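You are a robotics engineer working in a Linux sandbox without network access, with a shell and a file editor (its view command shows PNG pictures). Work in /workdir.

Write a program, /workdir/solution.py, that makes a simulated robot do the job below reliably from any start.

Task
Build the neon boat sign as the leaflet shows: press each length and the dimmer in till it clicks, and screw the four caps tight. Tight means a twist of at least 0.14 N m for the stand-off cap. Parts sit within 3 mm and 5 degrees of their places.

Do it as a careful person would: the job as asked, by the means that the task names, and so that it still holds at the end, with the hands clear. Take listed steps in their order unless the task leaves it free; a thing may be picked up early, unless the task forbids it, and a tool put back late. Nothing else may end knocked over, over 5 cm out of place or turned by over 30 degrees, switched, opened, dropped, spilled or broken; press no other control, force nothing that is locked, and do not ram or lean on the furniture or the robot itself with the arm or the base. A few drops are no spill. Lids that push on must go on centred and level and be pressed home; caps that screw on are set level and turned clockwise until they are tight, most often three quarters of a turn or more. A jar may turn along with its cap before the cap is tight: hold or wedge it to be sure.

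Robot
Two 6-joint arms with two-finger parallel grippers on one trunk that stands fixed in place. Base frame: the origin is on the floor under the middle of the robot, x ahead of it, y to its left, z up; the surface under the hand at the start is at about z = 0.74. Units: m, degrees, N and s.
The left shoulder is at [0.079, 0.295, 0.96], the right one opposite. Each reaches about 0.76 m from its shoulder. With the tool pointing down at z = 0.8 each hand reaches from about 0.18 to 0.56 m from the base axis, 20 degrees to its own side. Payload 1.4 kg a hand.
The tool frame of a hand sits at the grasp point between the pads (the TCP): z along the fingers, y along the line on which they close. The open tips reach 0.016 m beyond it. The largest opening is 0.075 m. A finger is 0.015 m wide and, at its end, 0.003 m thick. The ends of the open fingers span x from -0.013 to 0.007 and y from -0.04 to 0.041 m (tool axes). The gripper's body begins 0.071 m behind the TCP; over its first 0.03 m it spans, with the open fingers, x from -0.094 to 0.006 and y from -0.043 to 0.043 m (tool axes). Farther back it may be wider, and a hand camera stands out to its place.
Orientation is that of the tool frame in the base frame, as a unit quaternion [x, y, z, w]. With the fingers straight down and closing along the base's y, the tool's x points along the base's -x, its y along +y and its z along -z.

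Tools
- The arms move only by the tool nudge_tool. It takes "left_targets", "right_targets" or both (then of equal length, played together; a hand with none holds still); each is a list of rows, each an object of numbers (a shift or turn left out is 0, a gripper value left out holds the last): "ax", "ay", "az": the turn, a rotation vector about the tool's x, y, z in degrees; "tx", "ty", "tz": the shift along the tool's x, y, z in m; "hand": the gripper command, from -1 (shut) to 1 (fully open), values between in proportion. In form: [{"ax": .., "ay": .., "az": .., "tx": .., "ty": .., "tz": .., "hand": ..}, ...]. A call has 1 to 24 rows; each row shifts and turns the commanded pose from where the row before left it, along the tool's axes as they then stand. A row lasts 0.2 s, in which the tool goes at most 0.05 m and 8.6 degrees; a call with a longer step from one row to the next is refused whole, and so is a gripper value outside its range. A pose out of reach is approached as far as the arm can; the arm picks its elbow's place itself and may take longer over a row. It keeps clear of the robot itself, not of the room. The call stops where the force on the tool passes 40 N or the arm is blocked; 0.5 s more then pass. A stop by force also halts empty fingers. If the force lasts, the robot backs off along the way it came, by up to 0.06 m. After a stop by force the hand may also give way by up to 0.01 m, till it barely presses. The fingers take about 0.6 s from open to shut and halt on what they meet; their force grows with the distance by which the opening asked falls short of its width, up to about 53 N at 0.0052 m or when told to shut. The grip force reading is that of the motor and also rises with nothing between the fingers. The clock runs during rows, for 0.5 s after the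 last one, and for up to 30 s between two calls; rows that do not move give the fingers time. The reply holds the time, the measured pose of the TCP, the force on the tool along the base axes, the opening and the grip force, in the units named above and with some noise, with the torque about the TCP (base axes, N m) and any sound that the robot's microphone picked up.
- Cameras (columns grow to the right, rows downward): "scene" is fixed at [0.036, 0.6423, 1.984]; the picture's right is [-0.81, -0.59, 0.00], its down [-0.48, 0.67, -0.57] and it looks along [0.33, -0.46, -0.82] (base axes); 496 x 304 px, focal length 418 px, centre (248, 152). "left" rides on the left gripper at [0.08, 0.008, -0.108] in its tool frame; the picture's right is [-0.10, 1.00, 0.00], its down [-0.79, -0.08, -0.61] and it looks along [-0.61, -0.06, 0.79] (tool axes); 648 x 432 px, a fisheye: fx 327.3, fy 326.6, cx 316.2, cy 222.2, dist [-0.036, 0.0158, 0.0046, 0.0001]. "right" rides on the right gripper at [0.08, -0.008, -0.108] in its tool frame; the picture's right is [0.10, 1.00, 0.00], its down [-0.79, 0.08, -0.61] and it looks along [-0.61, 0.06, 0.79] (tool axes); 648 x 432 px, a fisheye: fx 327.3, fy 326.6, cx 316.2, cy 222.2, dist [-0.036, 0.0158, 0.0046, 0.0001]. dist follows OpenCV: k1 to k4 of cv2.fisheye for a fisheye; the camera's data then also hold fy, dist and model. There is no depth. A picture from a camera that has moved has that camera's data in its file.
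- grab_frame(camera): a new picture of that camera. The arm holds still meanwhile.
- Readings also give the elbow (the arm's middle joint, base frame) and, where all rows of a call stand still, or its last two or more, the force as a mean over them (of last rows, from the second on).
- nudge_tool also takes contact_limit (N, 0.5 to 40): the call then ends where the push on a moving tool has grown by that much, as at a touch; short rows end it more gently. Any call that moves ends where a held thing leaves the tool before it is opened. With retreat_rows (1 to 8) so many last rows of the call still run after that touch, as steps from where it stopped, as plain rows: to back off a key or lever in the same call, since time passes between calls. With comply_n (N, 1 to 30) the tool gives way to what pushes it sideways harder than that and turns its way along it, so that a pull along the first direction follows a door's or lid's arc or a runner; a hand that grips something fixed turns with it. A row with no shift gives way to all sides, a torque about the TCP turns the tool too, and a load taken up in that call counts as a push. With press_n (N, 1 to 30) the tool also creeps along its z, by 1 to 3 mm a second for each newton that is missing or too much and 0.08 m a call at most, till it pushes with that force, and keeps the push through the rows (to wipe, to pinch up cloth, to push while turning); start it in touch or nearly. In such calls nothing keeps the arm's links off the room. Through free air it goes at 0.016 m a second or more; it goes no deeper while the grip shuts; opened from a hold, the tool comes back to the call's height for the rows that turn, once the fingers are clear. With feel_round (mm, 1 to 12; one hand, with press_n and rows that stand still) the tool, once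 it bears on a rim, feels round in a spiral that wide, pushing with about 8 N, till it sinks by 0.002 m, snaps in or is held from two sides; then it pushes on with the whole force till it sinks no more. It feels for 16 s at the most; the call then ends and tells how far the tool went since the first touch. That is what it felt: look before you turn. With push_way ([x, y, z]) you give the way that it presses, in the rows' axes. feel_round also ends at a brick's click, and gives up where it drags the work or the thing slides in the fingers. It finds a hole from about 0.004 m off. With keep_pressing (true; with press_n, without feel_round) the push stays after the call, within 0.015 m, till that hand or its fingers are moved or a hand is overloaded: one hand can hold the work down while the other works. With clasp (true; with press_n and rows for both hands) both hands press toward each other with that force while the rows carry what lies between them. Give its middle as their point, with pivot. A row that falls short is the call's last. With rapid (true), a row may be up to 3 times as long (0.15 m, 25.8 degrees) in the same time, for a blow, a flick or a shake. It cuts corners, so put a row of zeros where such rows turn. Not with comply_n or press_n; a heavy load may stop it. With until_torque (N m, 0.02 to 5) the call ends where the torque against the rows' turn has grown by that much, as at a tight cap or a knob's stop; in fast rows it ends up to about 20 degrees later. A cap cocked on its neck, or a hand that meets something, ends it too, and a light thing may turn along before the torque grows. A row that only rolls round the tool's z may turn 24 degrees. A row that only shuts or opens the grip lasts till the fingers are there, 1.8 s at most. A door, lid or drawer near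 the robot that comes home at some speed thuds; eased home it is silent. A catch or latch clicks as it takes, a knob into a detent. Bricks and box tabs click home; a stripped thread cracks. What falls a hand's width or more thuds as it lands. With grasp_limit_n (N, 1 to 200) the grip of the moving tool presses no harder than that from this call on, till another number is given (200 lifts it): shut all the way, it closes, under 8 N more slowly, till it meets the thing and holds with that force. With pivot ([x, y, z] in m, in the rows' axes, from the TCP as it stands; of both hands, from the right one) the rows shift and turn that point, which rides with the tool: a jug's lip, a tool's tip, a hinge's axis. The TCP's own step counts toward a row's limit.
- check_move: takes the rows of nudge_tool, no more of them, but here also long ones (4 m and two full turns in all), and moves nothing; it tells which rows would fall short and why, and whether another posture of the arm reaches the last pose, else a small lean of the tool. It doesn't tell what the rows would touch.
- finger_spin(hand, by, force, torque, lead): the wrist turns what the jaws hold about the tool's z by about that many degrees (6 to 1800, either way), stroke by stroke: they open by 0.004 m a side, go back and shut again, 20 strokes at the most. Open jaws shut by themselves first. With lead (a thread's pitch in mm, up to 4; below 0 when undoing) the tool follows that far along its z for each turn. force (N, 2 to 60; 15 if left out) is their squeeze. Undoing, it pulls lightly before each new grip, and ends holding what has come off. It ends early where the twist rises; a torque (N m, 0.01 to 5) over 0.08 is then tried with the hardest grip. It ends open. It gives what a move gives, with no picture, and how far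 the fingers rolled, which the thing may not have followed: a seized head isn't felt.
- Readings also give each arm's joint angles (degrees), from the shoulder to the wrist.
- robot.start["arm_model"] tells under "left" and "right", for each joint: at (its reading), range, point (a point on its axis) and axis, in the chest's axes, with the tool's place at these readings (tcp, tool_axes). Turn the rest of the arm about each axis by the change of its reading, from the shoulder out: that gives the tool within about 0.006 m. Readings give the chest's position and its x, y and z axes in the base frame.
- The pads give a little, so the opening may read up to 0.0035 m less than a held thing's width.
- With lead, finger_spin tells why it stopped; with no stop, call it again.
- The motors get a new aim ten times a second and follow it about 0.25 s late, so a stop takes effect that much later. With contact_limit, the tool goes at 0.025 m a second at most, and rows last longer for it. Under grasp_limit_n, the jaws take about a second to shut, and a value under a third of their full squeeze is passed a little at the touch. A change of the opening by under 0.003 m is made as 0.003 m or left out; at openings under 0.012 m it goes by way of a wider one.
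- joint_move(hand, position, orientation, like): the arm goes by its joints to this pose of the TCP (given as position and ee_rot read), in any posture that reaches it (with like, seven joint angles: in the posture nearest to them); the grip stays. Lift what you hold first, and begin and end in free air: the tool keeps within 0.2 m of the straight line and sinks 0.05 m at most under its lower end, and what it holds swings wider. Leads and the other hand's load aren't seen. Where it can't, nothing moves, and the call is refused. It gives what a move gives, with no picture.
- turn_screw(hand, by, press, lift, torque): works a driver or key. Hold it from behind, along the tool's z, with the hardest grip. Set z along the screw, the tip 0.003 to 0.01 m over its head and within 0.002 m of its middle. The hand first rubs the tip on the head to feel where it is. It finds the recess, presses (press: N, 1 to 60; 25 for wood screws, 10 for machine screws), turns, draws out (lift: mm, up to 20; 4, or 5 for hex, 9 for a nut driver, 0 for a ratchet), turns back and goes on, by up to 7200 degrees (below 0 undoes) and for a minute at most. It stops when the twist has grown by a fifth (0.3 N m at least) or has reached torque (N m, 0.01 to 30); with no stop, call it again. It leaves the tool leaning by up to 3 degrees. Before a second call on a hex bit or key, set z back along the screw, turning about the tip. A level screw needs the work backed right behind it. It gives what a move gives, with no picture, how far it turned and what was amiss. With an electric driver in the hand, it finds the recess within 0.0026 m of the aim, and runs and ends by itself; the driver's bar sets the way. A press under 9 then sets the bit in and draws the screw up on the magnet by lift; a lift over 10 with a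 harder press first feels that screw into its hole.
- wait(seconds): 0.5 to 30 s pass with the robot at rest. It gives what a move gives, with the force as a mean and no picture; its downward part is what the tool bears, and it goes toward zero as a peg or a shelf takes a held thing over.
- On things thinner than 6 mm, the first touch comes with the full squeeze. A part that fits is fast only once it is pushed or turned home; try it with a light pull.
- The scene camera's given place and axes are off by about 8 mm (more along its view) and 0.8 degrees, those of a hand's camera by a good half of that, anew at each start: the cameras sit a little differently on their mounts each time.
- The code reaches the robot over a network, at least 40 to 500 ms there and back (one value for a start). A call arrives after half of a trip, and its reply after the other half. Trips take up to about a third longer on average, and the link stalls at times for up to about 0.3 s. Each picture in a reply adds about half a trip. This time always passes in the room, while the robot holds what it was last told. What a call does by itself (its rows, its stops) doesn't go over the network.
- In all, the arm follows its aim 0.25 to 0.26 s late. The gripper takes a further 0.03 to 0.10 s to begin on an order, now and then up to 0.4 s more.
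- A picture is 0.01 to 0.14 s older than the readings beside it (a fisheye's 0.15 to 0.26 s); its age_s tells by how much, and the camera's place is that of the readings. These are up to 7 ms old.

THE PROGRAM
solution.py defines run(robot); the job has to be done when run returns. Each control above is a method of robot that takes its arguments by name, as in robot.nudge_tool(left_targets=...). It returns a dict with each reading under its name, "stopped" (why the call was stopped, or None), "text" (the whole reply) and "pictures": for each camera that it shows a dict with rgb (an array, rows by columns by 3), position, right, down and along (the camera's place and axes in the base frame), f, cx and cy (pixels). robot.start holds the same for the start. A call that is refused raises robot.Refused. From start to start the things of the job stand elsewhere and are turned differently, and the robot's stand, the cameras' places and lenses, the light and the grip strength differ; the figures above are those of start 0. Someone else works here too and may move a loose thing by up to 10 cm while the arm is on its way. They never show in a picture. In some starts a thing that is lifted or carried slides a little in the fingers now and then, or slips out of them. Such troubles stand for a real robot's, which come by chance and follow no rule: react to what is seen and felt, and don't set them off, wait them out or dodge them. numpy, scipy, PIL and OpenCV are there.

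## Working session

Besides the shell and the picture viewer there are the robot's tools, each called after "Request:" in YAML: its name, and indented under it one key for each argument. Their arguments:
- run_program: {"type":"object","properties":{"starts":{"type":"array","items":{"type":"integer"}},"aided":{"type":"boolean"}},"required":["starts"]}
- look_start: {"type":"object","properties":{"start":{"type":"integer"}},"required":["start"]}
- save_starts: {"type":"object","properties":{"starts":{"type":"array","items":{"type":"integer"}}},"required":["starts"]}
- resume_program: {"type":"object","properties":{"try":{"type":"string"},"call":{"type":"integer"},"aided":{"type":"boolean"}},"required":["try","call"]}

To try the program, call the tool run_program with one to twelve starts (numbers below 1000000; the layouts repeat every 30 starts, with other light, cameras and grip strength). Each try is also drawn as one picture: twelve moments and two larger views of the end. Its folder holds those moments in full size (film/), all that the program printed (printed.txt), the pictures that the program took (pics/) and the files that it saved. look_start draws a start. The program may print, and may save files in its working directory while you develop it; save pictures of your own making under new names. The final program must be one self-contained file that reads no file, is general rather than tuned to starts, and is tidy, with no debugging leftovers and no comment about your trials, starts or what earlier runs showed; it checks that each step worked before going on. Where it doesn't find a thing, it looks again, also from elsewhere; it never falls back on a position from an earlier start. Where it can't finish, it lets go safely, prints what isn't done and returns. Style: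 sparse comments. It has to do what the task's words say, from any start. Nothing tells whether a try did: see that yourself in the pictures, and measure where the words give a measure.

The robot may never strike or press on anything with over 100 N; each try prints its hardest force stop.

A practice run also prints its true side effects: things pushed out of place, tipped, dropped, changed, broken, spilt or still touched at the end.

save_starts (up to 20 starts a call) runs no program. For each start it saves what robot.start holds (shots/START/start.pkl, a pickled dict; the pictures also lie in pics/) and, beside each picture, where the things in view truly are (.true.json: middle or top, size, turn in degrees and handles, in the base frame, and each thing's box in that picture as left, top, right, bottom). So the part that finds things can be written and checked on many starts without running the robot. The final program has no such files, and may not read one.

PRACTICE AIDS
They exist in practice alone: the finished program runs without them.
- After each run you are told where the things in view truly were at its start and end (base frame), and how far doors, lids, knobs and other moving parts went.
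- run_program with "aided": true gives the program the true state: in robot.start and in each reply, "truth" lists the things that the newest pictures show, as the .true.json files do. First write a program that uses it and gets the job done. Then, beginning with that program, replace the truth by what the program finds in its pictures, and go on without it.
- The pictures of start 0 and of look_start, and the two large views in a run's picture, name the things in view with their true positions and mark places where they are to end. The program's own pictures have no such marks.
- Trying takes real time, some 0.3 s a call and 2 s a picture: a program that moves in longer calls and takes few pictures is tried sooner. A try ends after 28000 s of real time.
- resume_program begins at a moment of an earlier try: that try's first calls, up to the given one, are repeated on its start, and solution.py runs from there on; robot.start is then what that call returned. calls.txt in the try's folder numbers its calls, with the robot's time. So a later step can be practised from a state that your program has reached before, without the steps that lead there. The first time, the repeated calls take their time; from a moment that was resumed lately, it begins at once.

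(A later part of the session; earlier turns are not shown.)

```bash
cd /workdir; cat src/10_geom.py src/30_vision.py src/50_bench.py
```

```text
"""Builds the neon boat sign with two arms, working from the hand cameras."""
import contextlib
import functools
import itertools
import re

import cv2
import numpy as np
from scipy.spatial.transform import Rotation

TABLE_Z = 0.74
BOARD_Z = 0.7665
UP = np.array([0.0, 0.0, 1.0])
DOWN = np.diag([-1.0, 1.0, -1.0])
SIDE = {'left': 1, 'right': -1}


class Trouble(Exception):
    """A step did not work out; it may be tried again."""


# ---------------------------------------------------------------- geometry

def pose(rot=None, pos=(0.0, 0.0, 0.0)):
    rot, pos = np.eye(3) if rot is None else np.asarray(rot), np.asarray(pos, float)
    out = np.zeros(np.broadcast_shapes(rot.shape[:-2], pos.shape[:-1]) + (4, 4))
    out[..., :3, :3], out[..., :3, 3], out[..., 3, 3] = rot, pos, 1
    return out


def turn(axis, degrees):
    a = np.radians(degrees)
    i, j = (axis + 1) % 3, (axis + 2) % 3
    out = np.zeros(np.shape(a) + (3, 3))
    out[..., axis, axis] = 1
    out[..., i, i] = out[..., j, j] = np.cos(a)
    out[..., j, i], out[..., i, j] = np.sin(a), -np.sin(a)
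    return out


def inv(m):
    rot = np.swapaxes(m[..., :3, :3], -1, -2)
    return pose(rot, -(rot @ m[..., :3, 3:])[..., 0])


def apply(m, points):
    points = np.asarray(points, float)
    if m.ndim == 2:
        return points @ m[:3, :3].T + m[:3, 3]
    return points @ np.swapaxes(m[..., :3, :3], -1, -2) + m[..., None, :3, 3]


def twist(x):
    return pose(Rotation.from_rotvec(x[3:]).as_matrix(), x[:3])


def untwist(m):
    return np.concatenate([m[..., :3, 3], Rotation.from_matrix(m[..., :3, :3]).as_rotvec()], -1)


def shifted(m, offset):
    out = np.array(m)
    out[..., :3, 3] += offset
    return out


def flat_pose(x, y, z, yaw):
    return pose(turn(2, yaw), np.stack(np.broadcast_arrays(x, y, z), -1))


def yaw_of(m):
    return np.degrees(np.arctan2(m[..., 1, 0], m[..., 0, 0]))


def unit(v):
    return v / np.maximum(np.linalg.norm(v, axis=-1, keepdims=True), 1e-12)


def norm(v):
    return np.linalg.norm(v, axis=-1)


def angle_between(a, b):
    return np.degrees(np.arccos(np.clip(np.sum(unit(a) * unit(b), -1), -1, 1)))


def blend(a, b, count):
    """Poses on the straight way from a to b, without a."""
    t = np.arange(1, count + 1)[:, None] / count
    spin = untwist(inv(a) @ b)[3:]
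    return pose(a[:3, :3] @ Rotation.from_rotvec(spin * t).as_matrix(), a[:3, 3] + t * (b[:3, 3] - a[:3, 3]))


def grid(*axes):
    return np.stack(np.meshgrid(*axes, indexing='ij'), -1).reshape(-1, len(axes))


# ---------------------------------------------------------------- kinematics

JOINT_AXES = (2, 1, 1, 1, 2, 0)
LINKS = ((0.02, 0, 0), (0, 0, 0.264), (0.245, 0, 0.06), (0.0741, 0, 0), (0, 0, 0))
FLANGE = pose([[0, 0, 1], [0, 1, 0], [-1, 0, 0]], (0.1663, 0, -0.044))
LINK_MASSES = ((1, 1.47, (0, 0, 0.13)), (2, 0.98, (0.12, 0, 0.055)), (3, 0.47, (0.055, 0, 0.03)),
               (4, 0.4, (0, 0, 0)), (5, 0.75, (0.07, 0, -0.01)))
HAND_BALLS = np.array([(0.063, 0, -0.115, 0.039), (-0.03, 0, -0.057, 0.08)])  # centre and radius
BASE_CORNER = (0.158, 0.425, 0.845)


def arm_root(hand):
    return np.array([0.06, 0.3 * SIDE[hand], 0.96])


def link_frames(hand, q):
    frames = [pose(turn(2, q[..., 0]), arm_root(hand))]
    for j in range(1, 6):
        frames.append(frames[-1] @ pose(turn(JOINT_AXES[j], q[..., j]), LINKS[j - 1]))
    return frames


def forward(hand, q):
    return link_frames(hand, q)[-1] @ FLANGE


def inverse(hand, m):
    """Joint angles for tool poses; NaN where the arm is too short."""
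    rot = m[..., :3, :3]
    wrist = m[..., :3, 3] - 0.1663 * rot[..., 2] - 0.044 * rot[..., 0] - arm_root(hand)
    q1 = np.degrees(np.arctan2(wrist[..., 1], wrist[..., 0]))
    local = turn(2, -q1) @ rot
    q5 = np.degrees(np.arcsin(np.clip(local[..., 1, 2], -1, 1)))
    pitch = np.arctan2(-local[..., 2, 2], local[..., 0, 2])
    rest = turn(2, -q5) @ turn(1, -np.degrees(pitch)) @ local
    q6 = np.degrees(np.arctan2(rest[..., 2, 1], rest[..., 1, 1]))
    out = np.hypot(wrist[..., 0], wrist[..., 1]) - 0.02 - 0.0741 * np.cos(pitch)
    high = wrist[..., 2] + 0.0741 * np.sin(pitch)
    a, b, d = 0.264, np.hypot(0.245, 0.06), np.hypot(out, high)
    with np.errstate(invalid='ignore'):
        q2 = np.degrees(np.arctan2(out, high) - np.arccos((a * a + d * d - b * b) / (2 * a * d)))
        q3 = np.degrees(np.pi / 2 - np.arccos((a * a + b * b - d * d) / (2 * a * b)) + np.arctan2(0.06, 0.245))
    return np.stack([q1, q2, q3, np.degrees(pitch) - q2 - q3, q5, q6], -1)


def jacobian(hand, q, point=None):
    """Rows: shift of the point (m) and turn (rad) for one radian of each joint."""
    frames = link_frames(hand, q)
    point = (frames[-1] @ FLANGE)[..., :3, 3] if point is None else point
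    axes = [f[..., :3, a] for f, a in zip(frames, JOINT_AXES)]
    return np.stack([np.concatenate([np.cross(a, point - f[..., :3, 3]), a], -1) for a, f in zip(axes, frames)], -1)


def off_body(hand, q):
    """The room between the hand and the robot's base or the arm's post, as the robot itself reckons it."""
    balls = apply(forward(hand, q), HAND_BALLS[:, :3])
    base, post = norm((abs(balls) - BASE_CORNER).clip(0)), norm(balls[..., :2] - arm_root(hand)[:2]) - 0.053
    return (np.minimum(base, post) - HAND_BALLS[:, 3]).min(-1)


def weight_torque(hand, q):
    frames = link_frames(hand, q)
    torque, mass, moment = np.zeros(np.shape(q)), 0.0, 0.0
    for j, m, centre in LINK_MASSES[::-1]:
        mass += m
        moment = moment + m * (frames[j][..., :3, :3] @ np.array(centre, float) + frames[j][..., :3, 3])
        lever, axis = moment - mass * frames[j][..., :3, 3], frames[j][..., :3, JOINT_AXES[j]]
        torque[..., j] = 9.81 * (lever[..., 0] * axis[..., 1] - lever[..., 1] * axis[..., 0])
    return torque


def read_joints(hand, reply):
    """Joint readings, sharpened by the finer reading of the tool's position."""
    j, side = reply[hand + '_joint angles'], SIDE[hand]
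    q = np.array([-side * j[0], j[1], j[3] - 90, j[4], side * (j[5] - 90), -side * j[6]])
    jac = np.radians(jacobian(hand, q)[:3])
    miss = np.array(reply[hand + '_position']) - forward(hand, q)[:3, 3]
    return q + jac.T @ np.linalg.solve(jac @ jac.T + np.eye(3) * 0.002 ** 2, miss)

# ---------------------------------------------------------------- pictures

TABLE_RGB = np.array([76.0, 130.0, 102.0])
COLOURS = {  # hue from, to; saturation from, to; least brightness
    'table': (136, 168, 0.27, 0.54, 35), 'red': (-14, 15, 0.48, 1, 65), 'orange': (16, 41, 0.55, 1, 115),
    'yellow': (43, 72, 0.42, 1, 100), 'green': (105, 141, 0.54, 1, 65), 'blue': (196, 225, 0.58, 1, 85),
    'purple': (255, 298, 0.35, 1, 75), 'pink': (310, 348, 0.22, 0.75, 100), 'white': (0, 360, 0, 0.22, 135),
    'grey': (0, 360, 0, 0.2, 72), 'floor': (195, 235, 0.25, 0.7, 45)}


def sample(image, at):
    at = np.asarray(at, np.float32)
    if not at.size:
        return np.zeros(at.shape[:2] + image.shape[2:], np.float32)
    return cv2.remap(image, at[..., 0], at[..., 1], cv2.INTER_LINEAR)


def disc(radius):
    return cv2.getStructuringElement(cv2.MORPH_ELLIPSE, (2 * radius + 1,) * 2)


def table_gain(rgb, otherwise):
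    """Channel gains that give the green table top its usual colour."""
    pixels = rgb[:340:3, ::3].reshape(-1, 3).astype(float)
    r, g, b = pixels.T
    green = (g > 1.35 * r) & (g < 2.2 * r) & (g > 1.1 * b) & (g < 1.55 * b) & (g > 60)
    return TABLE_RGB / np.median(pixels[green], 0) if green.sum() > 600 else otherwise


def membership(hue, saturation, value, colour, shade):
    if colour == 'steel':  # it takes on the light and the colours around it
        return ((0.35 - saturation) / 0.15).clip(0, 1) * np.minimum((value - 35) / 70, (235 - value) / 45).clip(0, 1)
    low, high, pale, strong, dim = COLOURS[colour]
    tinted = ((hue - low) % 360 <= high - low) & (saturation >= pale) & (saturation <= strong)
    return tinted * np.maximum(value >= dim, shade * (value >= 0.56 * dim))


class Picture:
    def __init__(self, shot, gain, mount, opening):
        self.focal, self.centre = np.array([shot['f'], shot['fy']]), np.array([shot['cx'], shot['cy']])
        self.dist, self.opening, self.masks = shot['dist'], opening, {}
        self.rgb = cv2.GaussianBlur(shot['rgb'].astype(np.float32), (0, 0), 0.7) * gain.astype(np.float32)
        self.hsv = cv2.cvtColor(self.rgb, cv2.COLOR_RGB2HSV)
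        self.camera = self.tool = None
        self.set_mount(mount)

    def set_mount(self, mount):
        self.mount = mount
        clear = np.zeros(self.rgb.shape[:2], np.uint8)
        cv2.circle(clear, tuple(int(c) for c in self.centre), int(1.07 * self.focal[0]), 1, -1)
        slides = grid((0.008, -0.05), np.linspace(-0.062, 0.062, 5), (-0.052, -0.09))
        solids = [slides] + [finger(FINGER_RINGS[i:i + 2].reshape(-1, 3), side, self.opening)
                             for side in (1, -1) for i in range(3)]
        for solid in solids:
            cv2.fillConvexPoly(clear, cv2.convexHull(self.project(apply(inv(mount), solid)).astype(np.int32)), 0)
        self.clear = cv2.erode(clear, disc(4), borderValue=0).astype(np.float32)

    def place(self, tool):
        self.tool, self.camera = tool, tool @ self.mount

    def project(self, points):
        off = np.maximum(norm(points[..., :2]), 1e-9)
        angle = np.minimum(np.arctan2(off, points[..., 2]), 1.5)
        bent = angle * np.polyval([*self.dist[::-1], 1], angle ** 2)
        return points[..., :2] * (bent / off)[..., None] * self.focal + self.centre

    def mask(self, colour, shade=0.0):
        """One where the picture has this colour, and the given value where it has it in shade."""
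        if (colour, shade) not in self.masks:
            self.masks[colour, shade] = np.float32(membership(*np.moveaxis(self.hsv, -1, 0), colour, shade))
        return self.masks[colour, shade]

    def pixels(self, frame, points):
        return self.project(apply(inv(self.camera) @ frame, points))


def plane_points(half, step, z=0.0):
    x, y = (np.arange(-h, h + step / 2, step) for h in half)
    return np.stack(np.broadcast_arrays(x, y[:, None], z), -1)


# ---------------------------------------------------------------- fitting models to edges

def profiles(picture, to_camera, points, across, reach):
    """Pixel rows across the given points, in half-pixel steps, and a pixel's size at each."""
    at, across = apply(to_camera, points), across @ to_camera[:3, :3].T
    size = norm(at) / picture.focal[0]
    steps = np.arange(-2 * reach, 2 * reach + 1) / 2
    return picture.project(at[:, None] + (across * size[:, None])[:, None] * steps[:, None]), size, steps


def summit(strength, choice, steps):
    rows, best = np.arange(len(choice)), choice.argmax(1).clip(2, len(steps) - 3)
    a, b, c = (strength[rows, best + d] for d in (-2, 0, 2))
    return steps[best] + np.clip(0.5 * (a - c) / np.minimum(a - 2 * b + c, -1e-6), -0.75, 0.75), choice[rows, best]


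def measure_edges(picture, to_camera, points, across, reach, inside, clear):
    """Finds, across each point, where a mask ends. Gives offsets (px), pixel sizes, found and visible."""
    at, size, steps = profiles(picture, to_camera, points, across, reach + 3)
    rgb, member, free = sample(picture.rgb, at), sample(inside, at), sample(clear, at)
    strength, steps = norm(rgb[:, 6:-2] - rgb[:, 2:-6]), steps[4:-4]
    gate = (member[:, :-8] - member[:, 8:]).clip(0) * free[:, :-8] * free[:, 8:]
    offset, score = summit(strength, np.minimum(strength, 30 + strength / 4) * gate * (1 - 0.3 * (steps / reach) ** 2), steps)
    return offset, size, score > 10, free[:, len(steps) // 2:len(steps) // 2 + 9].min(1) > 0.5


def measure_lines(picture, to_camera, points, across, reach, widths, clear):
    """The same for thin light lines of the given apparent widths."""
    at, size, steps = profiles(picture, to_camera, points, across, reach + 14)
    grey, free = sample(picture.rgb, at).min(-1), sample(clear, at)
    half = np.clip(np.rint(widths / size), 2, 11).astype(int)[:, None]
    rows, columns = np.arange(len(points))[:, None], np.arange(24, len(steps) - 24)
    left, right = grey[rows, columns - 2 * half], grey[rows, columns + 2 * half]
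    strength = sum(grey[rows, columns + k * (half // 2)] for k in (-1, 0, 1)) / 3 - (left + right) / 2
    gate = (abs(left - right) < 0.5 * strength) * free[rows, columns - 2 * half] * free[rows, columns + 2 * half]
    offset, score = summit(strength, np.minimum(strength, 20 + strength / 4) * gate, steps[columns])
    visible = (free[:, len(steps) // 2] > 0.5) & (widths / size > 1.2)
    return offset, size, (score > 11) & visible, visible


class Fit:
    """Refines a pose on measured edges. The guess is trusted as far as the spreads (m, degrees) about the pivot say.
    Glare may move all edges outward alike, by about the swell (px)."""

    def __init__(self, measure, guess, spreads, reaches, pivot=(0, 0, 0), start=None, swell=0.001):
        prior = np.diag(1 / np.r_[spreads[:3], np.radians(spreads[3:]), swell] ** 2)
        about = pose(None, pivot)
        self.pose = guess if start is None else start
        for reach in reaches:
            points, across, offset, size, found, visible, trust = (np.concatenate(c) for c in zip(*measure(self.pose, reach)))
            jac = (np.c_[across, np.cross(points - pivot, across), size] / size[:, None])[found]
            away, step = np.r_[untwist(inv(guess @ about) @ self.pose @ about), 0], np.zeros(7)
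            for scale in (reach, reach / 2, reach / 4, reach / 4):
                weight = trust[found] / (1 + ((offset[found] - jac @ step) / scale) ** 2) ** 2
                information = jac.T @ (jac * weight[:, None])
                step = np.linalg.solve(information + prior, jac.T @ (weight * offset[found]) - prior @ away)
            self.pose = self.pose @ about @ twist(step[:6]) @ inv(about)
        miss = np.full(len(offset), 9.0)
        miss[found] = abs(offset[found] - jac @ step)
        self.count, self.visible = int((miss < 1.2).sum()), int((visible | found).sum())
        self.share = self.count / max(self.visible, 1)
        self.misfit = np.mean(np.minimum(miss[visible | found], 2) ** 2) if self.visible else 4.0
        self.information, self.covariance = information[:6, :6], np.linalg.inv(information + prior)[:6, :6]
        self.swell=step[6] #dbg
        self.surprise = (away + step) @ prior @ (away + step)


def outline_in(picture, frame, shape):
    eye = apply(inv(frame), picture.camera[:3, 3])
    if shape.name == 'cap' and not is_raised(frame):  # its side mirrors the table, so only its top stands out
        rim = shape.rings[-1]
        return rim, unit(np.cross(np.cross(UP, rim), eye - rim)), np.zeros(len(rim))
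    return shape.outline(eye)


def shape_edges(picture, frame, shape, reach, clear=None):
    to_camera = inv(picture.camera) @ frame
    points, across, _ = outline_in(picture, frame, shape)
    clear = picture.clear if clear is None else clear
    shade = 0.45 if is_raised(frame) else 0.7
< truncated lines 338-526 >
...shape.upright, 0.001 + 0.007 * norm(guess[:3, 3] - picture.camera[:3, 3])
    spreads = (0.02, 0.02, 0.006, 8, 8, 20) if is_raised(guess) else (0.02, 0.02, height, 0.3, 0.3, 20)
    ways = [(shape, guess)]
    if shape.on_side:
        ways += [(shape.on_side, guess @ pose(turn(2, half))) for half in (0, 180)]
    return [(s, fit_shape([picture], s, g, spreads, reaches)) for s, g in ways]


def likeliest(ways):
    return min(ways, key=lambda way: way[1].misfit)


def shows_crease(picture, shape, frame):
    """Whether a length on its side has the sharp edge of its foot where this pose puts it."""
    to_camera, edge = inv(picture.camera) @ frame, shape.line[1:-1] + (0, 0.0075, 0.012)
    across = unit(np.cross(inv(to_camera)[:3, 3] - edge, (1, 0, 0)))
    light = np.median(sample(picture.rgb.sum(-1), profiles(picture, to_camera, edge, across, 3)[0]), 0)
    log('  crease %.2f'%np.log(light[:-6] / light[6:]).max()) #dbg
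    return (light[:-6] / light[6:]).max() > 1.25


def top_view(picture, height):
    """Where the cells of the table top lie in the picture, and which of them it shows well."""
    points = apply(shifted(TABLE, height * UP), plane_points(TABLE_HALF, CELL))
    at = picture.pixels(np.eye(4), points)
    rays = picture.camera[:3, 3] - points
    distance = norm(rays)
    return at, sample(picture.clear, at) * (distance < 0.6) * (rays[..., 2] > 0.4 * distance)


def tint(shape):
    return 'grey' if shape.colour in ('white', 'steel') else shape.colour


def find_parts(picture, shapes, skip, level=TABLE_Z):
    """The parts that the picture shows whole at this level, outside the cells to be skipped."""
    at, clear = top_view(picture, level - TABLE_Z + 0.008)
    things = []
    for colour in sorted({tint(s) for s in shapes}):
        kinds = [s for s in shapes if tint(s) == colour]
        member = sample(picture.mask(colour), at) * clear * ~skip
        table = sample(picture.mask('table') if level == TABLE_Z else 1 - picture.mask(colour), at) * clear
        image = np.float32(member - table)
        blobs = cv2.morphologyEx(np.uint8(member > 0.5), cv2.MORPH_OPEN, np.ones((2, 2), np.uint8))
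        count, labels, boxes, _ = cv2.connectedComponentsWithStats(blobs)
        for label in range(1, count):
            x, y, w, h, area = boxes[label]
            if area > 1500 or table[max(y - 3, 0):y + h + 3, max(x - 3, 0):x + w + 3].sum() < 2 * (w + h):
                continue
            blob = cv2.dilate(np.uint8(labels[y:y + h, x:x + w] == label), disc(1))
            cells = np.argwhere(blob)[:, ::-1] + (x, y)
            for _ in range(3):
                thing = (image[cells[:, 1], cells[:, 0]] > 0.5).sum() > 20 and match_blob(picture, kinds, image, cells, level)
                if not thing:
                    break
                things.append(thing)
                line = apply(inv(TABLE) @ thing.pose, thing.shape.line)[:, :2]
                cells = cells[norm(cells[:, None] * CELL - TABLE_HALF - line).min(1) > thing.shape.width / 2 + 0.012]
    return things


def match_blob(picture, kinds, image, cells, level):
    """Explains a blob, or a piece of it, by the kind of part that fits best."""
    matches = []
    for shape in kinds:
        yaws, anchors, points, weights = pattern(shape)
        scores, at = best_match(image, cells[::1 + len(cells) // 150], points, weights)
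        best = scores.argmax()
        if scores[best] > 0.55 * abs(weights).sum():
            x, y = TABLE[:2, 3] + at[best] * CELL - TABLE_HALF - anchors[best]
            matches.append((scores[best], shape, flat_pose(x, y, level, yaws[best])))
    for _, shape, guess in sorted(matches, key=lambda m: -m[0])[:2]:
        shape, fit = likeliest(fit_resting(picture, shape, guess))
        if abs(fit.pose[2, 3] - level) < (0.016 if is_raised(guess) else 0.009) and is_whole(picture, shape, fit.pose):
            return Thing(shape, fit.pose, norm(fit.pose[:3, 3] - picture.camera[:3, 3]))
    return None


def is_whole(picture, shape, frame):
    """Whether the part's outline shows all round; on the open table, at both its ends too."""
    _, _, offset, _, found, _, _ = shape_edges(picture, frame, shape, 3)
    good, end = found & (abs(offset) < 1.5), outline_in(picture, frame, shape)[2]
    if is_raised(frame):
        return good.mean() > 0.6
    return good.mean() > (0.87 if shape.name == 'cap' else 0.7) and all(good[end == e].sum() >= 0.55 * (end == e).sum() for e in (1, 2))


def coverage(picture, shape, frame):
    """Along a part at this pose: how many points the picture shows, and how many of them in the part's colour."""
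    points = shape.rings[-1] * (0.6, 0.6, 1) if shape.name == 'cap' else shape.line + 0.013 * UP
    at = picture.pixels(frame, points[None])
    clear = sample(picture.clear, at) > 0.9
    return np.array([clear.sum(), (sample(picture.mask(tint(shape)), at)[clear] > 0.5).sum()])
# ---------------------------------------------------------------- the bench: what lies where, and where there is room


def hand_points():
    """Points along a finger's edges, and points on the rest of the hand."""
    front, back = FINGER_RINGS[:3, 1], FINGER_RINGS[:3, 2]
    rails = [*FINGER_RINGS[:3].swapaxes(0, 1), (2 * front + back) / 3, (front + 2 * back) / 3]
    edges = np.concatenate([resample(rail[i:i + 2], step) for rail in rails for i, step in ((0, 0.003), (1, 0.007))])
    body = [grid(np.linspace(-0.094, 0.008, 7), np.linspace(-0.045, 0.045, 6), (-0.071, -0.105)),
            grid(np.linspace(-0.052, 0.008, 4), (-0.04, 0.04), (-0.05,)),
            grid((-0.085, -0.005), (-0.04, 0.04), (-0.14, -0.2)),
            grid((0.03, 0.05), (-0.01, 0.01), (-0.11,))]
    return edges, np.concatenate(body)


FINGER_POINTS, BODY_POINTS = hand_points()
CAMERA_POINTS = grid((-0.015, 0.015), (-0.015, 0.015), (-0.026, 0.002))
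KNOB = turn(2, np.arange(0, 360, 30)) @ (0.009, 0, 0.022)


def fingers(opening):
    return np.concatenate([finger(FINGER_POINTS, side, opening) for side in (1, -1)])


@functools.cache
def fixtures(place):
    """Footprints, in the part's frame, of the clips, stops or stud at a place."""
    shape = place.shape
    if shape.name == 'cap':
        return [grid((-0.003, 0.003), (-0.003, 0.003), (0,))]
    line, along = shape.line, tangents(shape.line)
    spots = [(line[0] - 0.002 * along[0], along[0], 0.001, 0.004), (line[-1] + 0.002 * along[-1], along[-1], 0.001, 0.004)]
    for clip in place.clips:
        way = along[norm(line[:, :2] - clip).argmin()]
        spots += [(np.r_[clip, 0] + side * (shape.width / 2 + 0.0018) * np.cross(UP, way), way, 0.004, 0.0012) for side in (1, -1)]
    return [at + grid((-long, long), (-wide, wide)) @ np.array([way, np.cross(UP, way)]) for at, way, long, wide in spots]


class Relief:
    """The heights of all that stands on the table, a millimetre to the cell."""

    def __init__(self, bench, without=None):
        self.fine = cv2.resize(bench.clutter(), None, fx=3, fy=3, interpolation=cv2.INTER_NEAREST)
        layers = [(BOARD_Z, self.cells(apply(bench.board, grid(*np.outer(BOARD_HALF, (-1, 1)), (0,)))))]
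        solids = [(t.pose, t.shape) for t in bench.things if t is not without]
        for place in bench.places:
            seat = bench.board @ place.seat
            layers += [(BOARD_Z + CLIP_HEIGHT, outline) for outline in self.cells(apply(seat, fixtures(place)))]
            solids += [(seat, place.shape)] * (place.state != 'empty')
        for frame, shape in solids:
            rings = apply(frame, shape.rings)
            top, cells = rings[..., 2].max(), self.cells(rings)
            layers += [(top, pair) for pair in np.concatenate([cells[:-1], cells[1:]], 1)]
            if shape.name == 'dimmer':
                layers.append((apply(frame, KNOB)[:, 2].max(), self.cells(apply(frame, KNOB))))
        for top, outline in sorted(layers, key=lambda layer: layer[0]):
            cv2.fillConvexPoly(self.fine, cv2.convexHull(outline), float(top))
        self.fine = cv2.dilate(self.fine, np.ones((3, 3), np.uint8))
        self.coarse = cv2.dilate(self.fine, np.ones((19, 19), np.uint8))

    def cells(self, points):
        cells = np.rint((points[..., :2] - (TABLE[:2, 3] - TABLE_HALF)) / MM + 1).astype(np.int32)
        return np.clip(cells, 0, np.array(self.fine.shape[::-1], np.int32) - 1)

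    def room_below(self, layer, points):
        cells = self.cells(points)
        return (points[..., 2] - layer[cells[..., 1], cells[..., 0]]).min(-1)

    def clearance(self, arm, tools, opening):
        """How far the hand could sink from each pose; negative where it would touch something."""
        if tools.ndim > 2 and len(tools) > 400:
            return np.concatenate([self.clearance(arm, some, opening) for some in np.array_split(tools, len(tools) // 200)])
        body = apply(tools, np.r_[BODY_POINTS, apply(arm.mount, CAMERA_POINTS)])
        tips = apply(tools, fingers(opening))
        return np.minimum(self.room_below(self.fine, tips), self.room_below(self.coarse, body) - 0.005)


class Bench:
    def __init__(self, calibration):
        self.calibration, self.places, self.things = calibration, make_places(), []
        self.cells = apply(TABLE, plane_points(TABLE_HALF, CELL))
        self.bare, self.open, self.pale = (np.zeros(self.cells.shape[:2], bool) for _ in range(3))

    @property
    def board(self):
        return self.calibration.board

    def off_board(self, points):
        return (abs(apply(inv(self.board), points)[..., :2]) - BOARD_HALF).max(-1)

    def is_on_table(self, points):
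        cells = np.rint((points[..., :2] - TABLE[:2, 3] + TABLE_HALF) / CELL).astype(int)
        table = (self.bare | self.near_things(0.015)) & (self.off_board(self.cells) > 0)
        return table[cells[..., 1].clip(0, len(table) - 1), cells[..., 0].clip(0, table.shape[1] - 1)].mean() > 0.95

    def near(self, things, radius):
        near = np.zeros(self.bare.shape, np.uint8)
        for thing in things:
            line = np.rint((apply(inv(TABLE) @ thing.pose, thing.shape.line)[:, :2] + TABLE_HALF) / CELL).astype(np.int32)
            cv2.polylines(near, [np.r_[line, line[-1:]]], False, 1, int((2 * radius + thing.shape.width) / CELL))
        return near > 0

    def near_things(self, radius, without=None):
        return self.near([thing for thing in self.things if thing is not without], radius)

    def remove(self, thing):
        self.bare |= self.near_things(0.008) & ~self.near_things(0.008, thing)
        self.open |= self.near_things(0.02) & ~self.near_things(0.02, thing)
        self.things.remove(thing)

    def forget(self, thing):
        self.bare &= ~self.near([thing], 0.003)
        self.things.remove(thing)

    def note(self, picture, stray=None):
        """Takes in what a picture shows of the table and of the parts on it, and of a stray part on the board."""
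        at, clear = top_view(picture, 0)
        bare, floor, pale = (sample(picture.mask(colour), at) * clear > 0.9 for colour in ('table', 'floor', 'grey'))
        self.bare, self.open, self.pale = self.bare | bare, self.open | bare | floor, self.pale | pale
        for thing in [t for t in self.things if is_gone(picture, t)]:
            self.remove(thing)
        found = find_parts(picture, list({p.shape: 0 for p in self.places}), self.off_board(self.cells) < 0.003)
        if stray and not any(t.shape.upright is stray and self.off_board(t.pose[:3, 3]) < 0.04 for t in found):
            found += self.strays(picture, stray)
        for new in found:
            same = [t for t in self.things if overlap(t, new)]
            if all(new.distance < t.distance + 0.03 for t in same):
                new.misfits, new.carries = [place for t in same for place in t.misfits], sum(t.carries for t in same)
                self.things = [t for t in self.things if t not in same] + [new]

    def strays(self, picture, shape):
        """Parts of a kind that lie about on the board. One that has fallen into its place is noted as loose there."""
        def share_over(thing, place):
            line = apply(inv(self.board @ place.seat) @ thing.pose, thing.shape.line)
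            return np.mean(norm((line[:, None] - place.shape.line)[..., :2]).min(1) < (0.005 if place.state == 'empty' else 0.009))

        filled = [p for p in self.places if p.state != 'empty' and tint(p.shape) == tint(shape)]
        picture.clear = covered(picture, [(self.board @ p.seat, p.shape) for p in filled])
        found = find_parts(picture, [shape], self.off_board(self.cells) > 0.03, STRAY_Z)
        found = [t for t in found if self.off_board(t.pose[:3, 3]) < 0.005 and all(share_over(t, p) < 0.5 for p in filled)]
        for thing, place in itertools.product(found, self.places):
            if place.state == 'empty' and place.shape is thing.shape and thing in found and share_over(thing, place) == 1:
                place.state = 'loose'
                found.remove(thing)
        return found

    def clutter(self):
        """Heights for what is neither table nor part: small things are low, large ones may be tall."""
        unknown = np.uint8(~self.open & ~self.near_things(0.02) & (self.off_board(self.cells) > 0.035))
        unknown &= cv2.dilate(np.uint8(self.pale & ~self.open), disc(10))
        large = cv2.dilate(cv2.morphologyEx(unknown, cv2.MORPH_OPEN, disc(8)), disc(8)) & unknown & (self.cells[..., 0] > 0.55)
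        return np.float32(TABLE_Z + 0.02 * cv2.morphologyEx(unknown, cv2.MORPH_OPEN, disc(1)) + 0.25 * large)

    def free_spots(self, shape, thing=None):
        """Poses on the table with room around the part, and a cost for those with little."""
        free = (self.bare | self.near_things(0.006)) & ~self.near_things(0.003, thing) & (self.off_board(self.cells) > 0)
        room = cv2.distanceTransform(cv2.morphologyEx(np.uint8(free), cv2.MORPH_CLOSE, disc(1)), cv2.DIST_L2, 3) * CELL
        cells = np.argwhere(room[::8, ::8] > 0.02)[:, ::-1] * 8
        yaws = [0] if shape.name == 'cap' else np.arange(0, 360, 30)
        at, yaw = np.repeat(cells * CELL - TABLE_HALF, len(yaws), 0), np.tile(yaws, len(cells))
        local = flat_pose(*at.T, 0, yaw)
        line = np.rint((apply(local, shape.line)[..., :2] + TABLE_HALF) / CELL).astype(int)
        least = room[line[..., 1].clip(0, room.shape[0] - 1), line[..., 0].clip(0, room.shape[1] - 1)].min(1) - shape.width / 2
        keep = (least > (0.021 if shape is not shape.upright else 0.016)) & (local[:, 0, 3] + TABLE[0, 3] < 0.68)
        return TABLE @ local[keep], (0.05 - least[keep]).clip(0) ** 2 * 1200


def is_gone(picture, thing):
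    at = picture.pixels(thing.pose, thing.shape.line[None] + 0.008 * UP)
    near = norm(thing.pose[:3, 3] - picture.camera[:3, 3]) < max(thing.distance + 0.05, 0.3)
    return near and (sample(cv2.erode(picture.mask('table'), disc(4)) * picture.clear, at) > 0.9).mean() > 0.4


def overlap(a, b):
    return norm(apply(a.pose, a.shape.line)[:, None] - apply(b.pose, b.shape.line)).min() < 0.011
```

```bash
cd /workdir; sed -n 160,345p src/30_vision.py
```

```text
    clear = picture.clear if clear is None else clear
    shade = 0.45 if is_raised(frame) else 0.7
    found = measure_edges(picture, to_camera, points, across, reach, picture.mask(shape.colour, shade), clear)
    return points, across, *found, np.ones(len(points))


def fit_shape(pictures, shape, guess, spreads, reaches, pivot=(0, 0, 0), start=None):
    return Fit(lambda frame, reach: [shape_edges(p, frame, shape, reach) for p in pictures],
               guess, spreads, reaches, pivot, start, 0.5)


def fit_mount(hand, pictures):
    """Finds the camera's true place on the hand from the outline of the fingers."""
    def outline(picture):
        points, across = [], []
        for corners, side in zip(FINGER_CORNERS, (SIDE[hand], -SIDE[hand])):
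            c = finger(corners, side, picture.opening)
            for a, b, count, ends in ((0, 1, 2, 0.3), (1, 2, 7, 0.1), (2, 3, 10, 0.12), (5, 4, 14, 0.08)):
                at = c[a] + np.linspace(ends, 1 - ends, count)[:, None] * (c[b] - c[a])
                points.append(at)
                across.append(side * unit(np.cross(c[b] - c[a], at - eye)))
        return np.concatenate(points), np.concatenate(across)

    def backdrop(picture):
        return picture.mask('table') + picture.mask('floor') * (picture.hsv[..., 2] > 80)

    def measure(to_camera, reach):
        for p, (points, across) in zip(pictures, outlines):
            found = measure_edges(p, to_camera, points, across, reach, 1 - backdrop(p), np.ones_like(p.clear))
            yield points, across, *found, np.ones(len(points))

    eye, nominal = MOUNT[hand][:3, 3], inv(MOUNT[hand])
    outlines = [outline(p) for p in pictures]
    sideways = np.arange(-10.5, 11, 1.5)
    shifts, score = grid(sideways, sideways, np.arange(-24, 25, 3)) @ nominal[:3, :3] * MM, 0
    for p, (points, across) in zip(pictures, outlines):
        outer, inner = (sample(backdrop(p), p.project(apply(nominal, points + side * across + shifts[:, None])))
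                        for side in (MM, -MM))
        score = score + (outer - inner).sum(1)
    fit = Fit(measure, nominal, (0.006,) * 3 + (0.35,) * 3, (6, 4, 3, 3), eye,
              nominal @ pose(None, shifts[score.argmax()]))
    log('mount',hand,fit.count,fit.share,np.sqrt(np.diag(fit.covariance))*S6,untwist(fit.pose@MOUNT[hand])*S6) #dbg
    return inv(fit.pose) if fit.count > 80 else None


# ---------------------------------------------------------------- seeing the board

def printed_lines(places):
    lines = [apply(p.seat, p.shape.line[1:-1]) * (1, 1, 0) for p in places if p.state == 'empty' and p.shape.width < 0.013]
    lines = [resample(line, 0.005) for line in lines] or [np.zeros((2, 3))]
    return np.concatenate(lines), np.concatenate([tangents(line) for line in lines])


def board_rim():
    t = np.linspace(-0.95, 0.95, 30)
    sides = [(np.c_[t, t * 0 + s], (0, s, 0)) for s in (1, -1)] + [(np.c_[t * 0 + s, t], (s, 0, 0)) for s in (1, -1)]
    points = np.concatenate([at * (BOARD_HALF - 0.0005) for at, _ in sides])
    return np.c_[points, np.zeros(len(points))], np.repeat([out for _, out in sides], len(t), 0).astype(float)


def covered(picture, solids):
    """The picture's clear pixels, less those behind the given (pose, shape) pairs."""
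    clear = picture.clear.astype(np.uint8)
    for frame, shape in solids:
        rings = picture.pixels(frame, shape.rings).astype(np.int32)
        for pair in zip(rings, rings[1:]):
            cv2.fillConvexPoly(clear, cv2.convexHull(np.concatenate(pair)), 0)
    return cv2.erode(clear, disc(2)).astype(np.float32)


def fit_board(picture, places, guess, spreads, reaches, held=(), start=None):
    lines, along = printed_lines(places)
    rim, outward = board_rim()
    solids = [(p.seat, p.shape) for p in places if p.state == 'seated' and p.shape.width < 0.013]
    solids += [(p.seat, STUD) for p in places if p.state == 'empty' and p.shape.name == 'cap']
    cores = np.concatenate([apply(seat, shape.core) for seat, shape in solids] + [np.zeros((0, 3))])
    clear = covered(picture, held)
    bare = covered(picture, [*held, *[(guess @ p.seat, p.shape) for p in places if p.state != 'empty']])

    def measure(frame, reach):
        to_camera = inv(picture.camera) @ frame
        eye = inv(to_camera)[:3, 3]
        across = unit(np.cross(along, lines - eye))
        widths = 0.003 * abs(np.sum(across * np.cross(UP, along), 1))
        yield lines, across, *measure_lines(picture, to_camera, lines, across, reach, widths, bare), np.full(len(lines), 2.0)
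        far = np.sum((eye - rim) * outward, 1) < 0
        across = unit(np.cross(np.cross(UP, outward), eye - rim))[far]
        offset, size, found, visible = measure_edges(picture, to_camera, rim[far], across, reach, 1 - picture.mask('table'), bare)
        yield rim[far], across, offset, size, found, visible & (eye[2] > 0.3 * norm(eye - rim[far])), np.full(far.sum(), 0.4)
        for seat, shape in solids:
            points, across, offset, size, found, visible, trust = shape_edges(picture, frame @ seat, shape, reach, clear)
            points, across = apply(seat, points), across @ seat[:3, :3].T
            free, mirrored = in_view(eye, points + 0.0015 * across, cores), across[:, 2] < -0.5
            yield points, across, offset, size, found & free, visible & free & ~mirrored, trust * (1.0 if shape is STUD else 0.4)

    return Fit(measure, guess, spreads, reaches, apply(inv(guess), picture.tool[:3, 3]), start)


def best_match(image, anchors, patterns, weights):
    """Lays each pattern of weighted points (in cells) at each anchor; gives the best score and anchor of each."""
    flat = np.array([1, image.shape[1]])
    anchors, patterns = np.rint(anchors).astype(int), np.rint(patterns).astype(int)
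    scores = np.array([image.take((anchors @ flat)[:, None] + p, mode='clip') @ np.float32(weights) for p in patterns @ flat])
    return scores.max(1), anchors[scores.argmax(1)]


def spun(points, yaws):
    return apply(pose(turn(2, np.asarray(yaws, float))), points)[..., :2]


def align_board(picture, places, guess):
    """Slides, turns and scales the pattern of lines and parts till it lies on the picture."""
    step, half = 0.002, np.array([0.28, 0.24])
    at = picture.pixels(guess, plane_points(half, step))
    light = cv2.morphologyEx(sample(picture.hsv[..., 2], at), cv2.MORPH_TOPHAT, disc(5))
    image = cv2.GaussianBlur(np.minimum(light, 30) * sample(picture.clear, at), (0, 0), 1.3)
    points = np.concatenate([apply(p.seat, p.shape.line[::2]) for p in places])
    scales, yaws = grid(np.arange(0.88, 1.13, 0.04), np.arange(-6, 7, 2)).T
    scores, cells = best_match(image, half / step + grid(*[np.arange(-24, 25, 2)] * 2),
                               spun(points, yaws) * scales[:, None, None] / step, np.ones(len(points)))
    best, eye = scores.argmax(), apply(inv(guess), picture.camera[:3, 3])
    return guess @ pose(turn(2, yaws[best]), eye + (np.r_[cells[best] * step - half, 0] - eye) / scales[best])


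def find_board_near(picture, places, guesses):
    fits = [fit_board(picture, places, align_board(picture, places, g), (0.03,) * 3 + (5,) * 3, (10, 8, 6, 4, 3, 3))
            for g in guesses]
    best = max(fits, key=lambda f: f.count)
    return best if best.count > 90 and best.share > 0.6 else None


def search_board(picture, places):
    """Looks for the board anywhere on the table; gives its fit or None."""
    step, half, middle = 0.012, np.array([0.48, 0.66]), flat_pose(0.45, 0, BOARD_Z, 0)
    at = picture.pixels(middle, plane_points(half, step))
    dark = ((picture.hsv[..., 2] < 85) & (picture.mask('table') + picture.mask('floor') == 0)).astype(np.float32)
    image = sample(cv2.blur((dark - picture.mask('table')) * picture.clear, (7, 7)), at)
    points, yaws = plane_points((0.21, 0.165), 0.03).reshape(-1, 3), np.arange(0, 180, 5)
    outside = (abs(points[:, :2]) - BOARD_HALF).max(1)
    scores, cells = best_match(image, grid(np.arange(20, 61), np.arange(20, 91)), spun(points, yaws) / step,
                               -np.sign(outside.round(3)))
    crosswise = abs((yaws - yaws[scores.argmax()]) % 180 - 90) < 45
    for best in (scores.argmax(), np.where(crosswise, scores, -np.inf).argmax()):
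        fit = find_board_near(picture, places, [middle @ flat_pose(*cells[best] * step - half, 0, yaws[best] + about)
                                                for about in (0, 180)])
        if fit:
            return fit
    return None


# ---------------------------------------------------------------- seeing the parts

TABLE = flat_pose(0.5, 0, TABLE_Z, 0)
TABLE_HALF, CELL = (0.42, 0.84), 0.003
STRAY_Z = BOARD_Z + 0.007
WIDE = (16, 10, 6, 4, 3)


class Thing:
    """A loose part: from how far away it was seen, the places that it does not fit, and how often it has been moved."""

    def __init__(self, shape, frame, distance=0.6):
        self.shape, self.pose, self.distance = shape, settled(frame), distance
        self.foot_known, self.misfits, self.carries = False, [], 0


def is_raised(frame):
    return frame[2, 3] > TABLE_Z + 0.012


def settled(frame):
    return frame if is_raised(frame) else flat_pose(*frame[:2, 3], TABLE_Z, yaw_of(frame))


@functools.cache
def pattern(shape):
    """Points on a part (weight 1) and around it (negative), from the middle of its line, for a number of yaws."""
    points = plane_points((shape.radius + 0.012,) * 2, 0.002).reshape(-1, 3)
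    away = norm(points[:, None] - shape.line).min(1) - shape.width / 2
    if shape.width > 0.025:
        away = np.maximum(away, abs(points[:, 0]) - shape.line[-1, 0])
    inside, around = points[away < -0.001][::5], points[abs(away - 0.009) < 0.002][::5]
    anchor = shape.line[len(shape.line) // 2]
    yaws = np.arange(0, 1 if len(shape.line) == 1 else 360 // len(shape.turns), 7.5)
    return (yaws, spun(anchor[None], yaws)[:, 0], spun(np.r_[inside, around] - anchor, yaws) / CELL,
            np.r_[np.ones(len(inside)), np.full(len(around), -0.5)])
```

```bash
cd /workdir; cat src/70_hands.py src/90_job.py
```

```text
# ---------------------------------------------------------------- getting about and looking

HOME = np.array([0.0, 5, 5, 75, 0, 0])
GAZE = unit(np.array([0, -0.2, 1]))  # toward the free part of a hand's picture
VIEW_ANGLES = grid(np.arange(-90, 91, 15), np.arange(-30, 46, 7.5), np.arange(-24, 25, 12))


class Cell:
    """Both arms at the bench."""

    def __init__(self, robot):
        self.robot, self.sounds = robot, []
        self.arms = {hand: Arm(robot, hand, self.sounds) for hand in SIDE}
        self.calibration = Calibration(self.arms)
        self.bench = Bench(self.calibration)
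        self.busy, self.held, self.grasp, self.first_grasp = self.arms['left'], None, None, None
        self.board_in_doubt, self.misses, self.dropped, self.random = False, [], set(), np.random.default_rng(0)

    @property
    def clicked(self):
        return bool(self.sounds) and self.sounds[-1][0] == 'snap'

    def listen_anew(self):
        """Forgets what has been heard. A pop before any click means that a part near the hand has come out of its clips."""
        seated = [place for place in self.bench.places if place.state == 'seated' and place.shape.name != 'cap']
        if seated and self.sounds and self.sounds[0][0] == 'pop':
            min(seated, key=lambda p: norm(apply(self.bench.board @ p.seat, p.shape.line) - self.sounds[0][1]).min()).state = 'loose'
        self.sounds.clear()

    def load(self, tools):
        return apply(tools @ inv(self.grasp), self.held.shape.points[::7])

    def route(self, arm, goal):
        """A joint path that keeps the hand and its load off the things on the table, and off the robot."""
        def room(q):
            tools = arm.tool_at(q)
            below = relief.clearance(arm, tools, arm.width)
            if self.held:
                below = np.minimum(below, relief.room_below(relief.fine, self.load(tools)))
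            return np.c_[below, off_body(arm.hand, q) + 0.01]

        relief = Relief(self.bench)
        ends = np.array([arm.q, goal])
        first, last = np.minimum(room(ends) - 0.004, 0.03)
        for drawn in sorted(grid(*[(0, 0.2, 0.5, 1)] * 2), key=sum):
            needs = (first, np.minimum(np.maximum(first, last) + 0.03 * drawn.any(), 0.03), last)
            path = np.r_[ends[:1], ends + drawn[:, None] * (HOME - ends) * (0, 1, 1, 1, 1, 0), ends[1:]]
            if all(np.all(room(np.linspace(a, b, int(abs(b - a).max() / 2) + 2)) > need) for a, b, need in zip(path, path[1:], needs)):
                break
        return [b for a, b in zip(path, path[1:]) if abs(b - a).max() > 0.01] or [goal]

    def park(self, arm):
        parked = HOME + (60 * SIDE[arm.hand], 0, 0, 0, 0, 0)
        if abs(arm.q - parked).max() > 5:
            arm.glide(self.route(arm, parked))

    def travel(self, arm, tools, opening=None):
        """Goes to the first of the poses and on through the others, with the other arm out of the way."""
        goals = arm.joints(np.array(tools))
        if np.isnan(goals).any():
            raise Trouble('a pose is out of reach')
        self.busy = arm
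        for other in self.arms.values():
            if other is not arm:
                self.park(other)
        arm.glide([*self.route(arm, goals[0]), *goals[1:]], opening)

    def view(self, arm, point, distance, wish=(0, -10, 0), room=0.04, rate_eyes=None):
        """Takes a picture of a point, with the tool's heading, pitch and roll near those wished for."""
        point = np.array(point, float)
        away = point - arm_root(arm.hand)
        heading, pitch, roll = VIEW_ANGLES.T
        rot = turn(2, np.degrees(np.arctan2(away[1], away[0])) + heading) @ turn(1, -pitch) @ turn(0, roll) @ DOWN @ arm.mount[:3, :3]
        eyes = point - distance * rot @ GAZE
        tools = pose(rot, eyes) @ inv(arm.mount)
        cost = strain(arm, tools, 0) + norm((VIEW_ANGLES - wish) / (45, 20, 20)) ** 2 + (rate_eyes(eyes) if rate_eyes else 0)
        hidden = np.all(abs(np.linspace(eyes, point, 12)) < np.add(BASE_CORNER, 0.02), -1).any(0)
        cost[hidden | (clearances(Relief(self.bench), arm, tools, WIDE_OPEN, np.isfinite(cost)) < room)] = np.inf
        with contextlib.suppress(Trouble):
            if np.isfinite(cost.min()):
                self.travel(arm, [tools[cost.argmin()]], None if self.held else WIDE_OPEN)
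                return arm.look()
        return None

    def nearest_arm(self, point):
        return self.arms['left' if point[1] > 0 else 'right']

    def survey(self):
        """Looks over the table, and calibrates each camera on its fingers and each arm on the board."""
        pictures = []
        for arm in self.arms.values():
            side = SIDE[arm.hand]
            spots = ((0.36, 0.55), (0.6, 0.55), (0.6, 0.27), (0.33, 0.25), (0.3, 0), (0.47, 0))
            own = [p for p in (self.view(arm, (x, side * y, TABLE_Z), 0.37) for x, y in spots) if p]
            self.find_mount(arm, own)
            self.calibrate(arm, own)
            pictures += own
        for picture in pictures:
            picture.place(self.arms[picture.hand].tool_at(picture.q))
            self.bench.note(picture)
            picture.masks.clear()

    def find_mount(self, arm, pictures):
        """Finds the camera on the hand; if the fingers do not stand out, it looks at them over more of the table."""
        for x, y in grid((0.55, 0.45, 0.65), (0.45, 0.3, 0.6)):
            mount = fit_mount(arm.hand, pictures) if pictures else None
            if mount is not None:
                arm.mount = mount
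                for picture in pictures:
                    picture.set_mount(mount)
                return
            pictures += filter(None, [self.view(arm, (x, SIDE[arm.hand] * y, TABLE_Z), 0.2)])
        raise Trouble('the %s camera does not show the fingers' % arm.hand)

    def add_board_view(self, picture):
        """Finds the board near where it is expected, or else anywhere."""
        picture.place(self.arms[picture.hand].tool_at(picture.q))
        fit = self.calibration.views and find_board_near(picture, self.bench.places, [self.bench.board])
        fit = fit or search_board(picture, self.bench.places)
        if fit:
            self.calibration.add(picture, fit)
        return bool(fit)

    def board_views(self, arm):
        for heading, x, y in grid((0, 40), (0.45, 0.38, 0.52), (-0.05, -0.18, 0.08)):
            picture = self.view(arm, (x, y, TABLE_Z), 0.34, (SIDE[arm.hand] * heading, -10, 0))
            if picture:
                yield picture
        raise Trouble('the board is nowhere to be seen')

    def find_board_again(self, arm):
        for picture in self.board_views(arm):
            fit = search_board(picture, self.bench.places)
            closer = fit and self.view(arm, fit.pose[:3, 3], 0.25)
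            fit = closer and find_board_near(closer, self.bench.places, [fit.pose])
            if fit:
                self.calibration.move_board(fit.pose)
                self.board_in_doubt = False
                self.bench.note(picture)
                return

    def calibrate(self, arm, pictures):
        side = SIDE[arm.hand]
        if not sum(self.add_board_view(p) for p in pictures[:-4:-1]):
            any(map(self.add_board_view, self.board_views(arm)))
        wishes = (((0, 0), (-50, 0, 0)), ((0.05, 0.05), (0, 25, 20)), ((0.03, -0.07), (0, 20, -20)),
                  ((-0.06, -0.04), (50, -10, 0)), ((-0.05, 0.07), (0, -15, 0)), ((0.02, 0.08), (70, 5, 0)))
        for (x, y), wish in wishes:
            picture = self.view(arm, self.bench.board[:3, 3] + (x, side * y, 0), 0.22, wish)
            if picture:
                self.add_board_view(picture)
# ---------------------------------------------------------------- the job

TRIES = 7  # setbacks allowed for each part
MOST_TIME = 5500  # s
MISHAPS = (Trouble, ValueError, cv2.error)


class Lost(Trouble):
    """No more of a kind of part can be found or reached."""


class Job(CapFitter):
    def __init__(self, robot):
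        super().__init__(robot)
        self.last_seen, self.move, self.failed = TABLE[:3, 3], None, []

    def choices(self, places):
        """Pairs of a loose part and a place for it: parts on the board first, then the most promising, then the closest."""
        def rank(pair):
            thing, place = pair
            misses = sum(norm(at - thing.pose[:3, 3]) < 0.02 for at in self.misses)
            return (misses - is_raised(thing.pose) * 1.6 + thing.misfits.count(place) - len(thing.misfits) / 2
                    + norm(thing.pose[:3, 3] - (self.bench.board @ place.seat)[:3, 3]) / 4)

        pairs = [(thing, place) for thing in self.bench.things for place in places if thing.shape.upright is place.shape]
        return [pair for pair in sorted(pairs, key=rank) if rank(pair) < 2.9]

    def plan(self, places):
        for thing, place in self.choices(places):
            self.last_seen = thing.pose[:3, 3]
            if thing.shape is not place.shape and not thing.foot_known:
                self.find_foot(thing, sum(move.kind == 'roll' for move in self.failed) == 5)
            move = Planner(self.bench, list(self.arms.values()), thing, place, self.failed).best()
            if move:
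                return move, place
        return None

    def search(self, places):
        """Looks for a part that can be taken: from all sides where one was last seen, then all over the table."""
        last, shape = self.last_seen[:2], places[0].shape
        spots = sorted(grid((0.28, 0.46, 0.64), np.arange(-0.63, 0.64, 0.18)), key=lambda spot: norm(spot - last))
        looks = [(last, h) for h in (0, 60, -60)] + [(spot, h) for h in (0, 50) for spot in spots]
        for number, (spot, heading) in enumerate(looks):
            if number > 2 and len({thing for thing, _ in self.choices(places)}) >= len(places):
                break
            picture = self.view(self.nearest_arm(spot), (*spot, TABLE_Z + 0.01), 0.25, (heading, -10, 0))
            if picture:
                self.bench.note(picture, shape if shape in self.dropped else None)
                log('  search',picture.number,spot,[(t.shape.name,t.pose[:3,3]) for t in self.bench.things if t.shape.upright is places[0].shape],true_of(self.robot,places[0].shape.name)) #dbg
                planned = self.plan(places)
                if planned or any(place.state == 'loose' for place in places):
                    return planned
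        raise Lost('no %s can be found within reach' % shape.name)

    def fasten(self, place):
        place.tries += 1
        if place.shape.name == 'cap':
            return self.screw_tight(place)
        self.move = plan_press(self.bench, self.arms.values(), place, self.failed)
        if not self.move:
            raise Trouble('there is no room to press the %s' % place.shape.name)
        self.press_again(self.move, place)

    def advance(self, places):
        """One move toward filling one of these like places."""
        planned = all(place.state == 'empty' for place in places) and (self.plan(places) or self.search(places))
        for place in places:
            if place.state == 'loose':
                return self.fasten(place)
        move, place = planned
        self.move = move
        log('MOVE',place.shape.name,move.arm.hand,'cost %.1f'%move.cost,move.kind,None if move.spot is None else move.spot[:2,3],'from',move.thing.pose[:3,3],'to',place.seat[:2,3],'hold',move.hold[:3,3]*1000,'tilt %.0f'%angle_between(move.hold[:3,2],-UP),'t',self.robot.time,'call',self.robot.count) #dbg
        if move.kind == 'roll':
            return self.roll_over(move)
        if move.kind == 'draw':
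            return self.draw_nearer(move)
        self.take(move)
        if move.kind == 'carry':
            move.thing.carries += 1
            self.put(move.arm, move.spot)
        elif place.shape.name == 'cap':
            self.set_on_stud(move.arm, place)
        else:
            self.seat(move.arm, [place] + [p for p in places if p is not place and p not in move.thing.misfits])

    def give_up_hold(self, arm):
        self.dropped.add(self.held.shape.upright)
        self.last_seen, self.held = (arm.tool @ inv(self.grasp))[:3, 3], None

    def clear_hand(self, arm):
        if self.held and not fills_grip(arm, self.span):
            self.give_up_hold(arm)
        if Relief(self.bench).clearance(arm, arm.tool, arm.width) < 0.02:
            self.back_out(arm) if self.held else self.let_go(arm, arm.width + 0.008)
        if self.board_in_doubt:
            self.find_board_again(arm)
        if self.held:
            self.set_aside(arm)

    def recover(self):
        """Gets the hand empty and clear after a setback."""
        for _ in range(3):
            with contextlib.suppress(*MISHAPS):
                return self.clear_hand(self.busy)
        if self.held:
            self.give_up_hold(self.busy)
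        with contextlib.suppress(*MISHAPS):
            self.let_go(self.busy, self.busy.width + 0.012)

    def fill(self, places):
        """Works at a step of the leaflet till its places are filled, or it has failed too often."""
        self.failed, self.misses, setbacks = [], [], 0
        self.listen_anew()
        for place in places:
            place.tries = 0
        while setbacks < TRIES * len(places) and (unfilled := [p for p in places if p.state != 'seated' and p.tries < TRIES - 1]):
            if max(arm.reply['time_s'] for arm in self.arms.values()) > MOST_TIME:
                raise Trouble('the time is up')
            self.move = None
            try:
                self.advance(unfilled)
                setbacks += 0.25
            except Lost as lost:
                log('LOST',lost) #dbg
                return
            except MISHAPS as trouble:
                log('TROUBLE',trouble,'' if isinstance(trouble,Trouble) else traceback.format_exc()) #dbg
                setbacks += 1
                self.failed += [self.move] if self.move else []
                self.recover()

    def inspect(self):
        """Looks over the board; a place that is seen to be bare has to be filled again."""
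        places, counts = self.bench.places, 0
        for arm, x in itertools.product(self.arms.values(), (-0.05, 0.05)):
            picture = self.view(arm, self.bench.board[:3, 3] + (x, 0.06 * SIDE[arm.hand], 0), 0.27)
            fit = picture and fit_board(picture, places, self.bench.board, (0.004,) * 3 + (1,) * 3, (8, 5, 3, 3))
            if fit and fit.share > 0.5:
                counts = counts + np.array([coverage(picture, p.shape, fit.pose @ p.seat) for p in places])
        log('INSPECT',np.transpose(counts)) #dbg
        for place, (shown, coloured) in zip(places, counts + np.zeros((len(places), 2))):
            if place.state != 'empty' and shown > 15 and coloured < 0.15 * shown:
                place.state = 'empty'
                self.dropped.add(place.shape)

    def build(self):
        self.survey()
        steps = [list(step) for _, step in itertools.groupby(self.bench.places, lambda place: place.shape)]
        for step in steps[:-1] + steps:
            self.fill(step)
        self.inspect()
        for step in steps:
            self.fill(step)


def run(robot):
    job = Job(robot)
    try:
        job.build()
    except MISHAPS as trouble:
        print('Stopped:', trouble)
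        job.recover()
    for arm in job.arms.values():
        with contextlib.suppress(*MISHAPS):
            job.park(arm)
    undone = [place.shape.name for place in job.bench.places if place.state != 'seated']
    print('Not done: ' + ', '.join(undone) if undone else 'The sign is built.')
```

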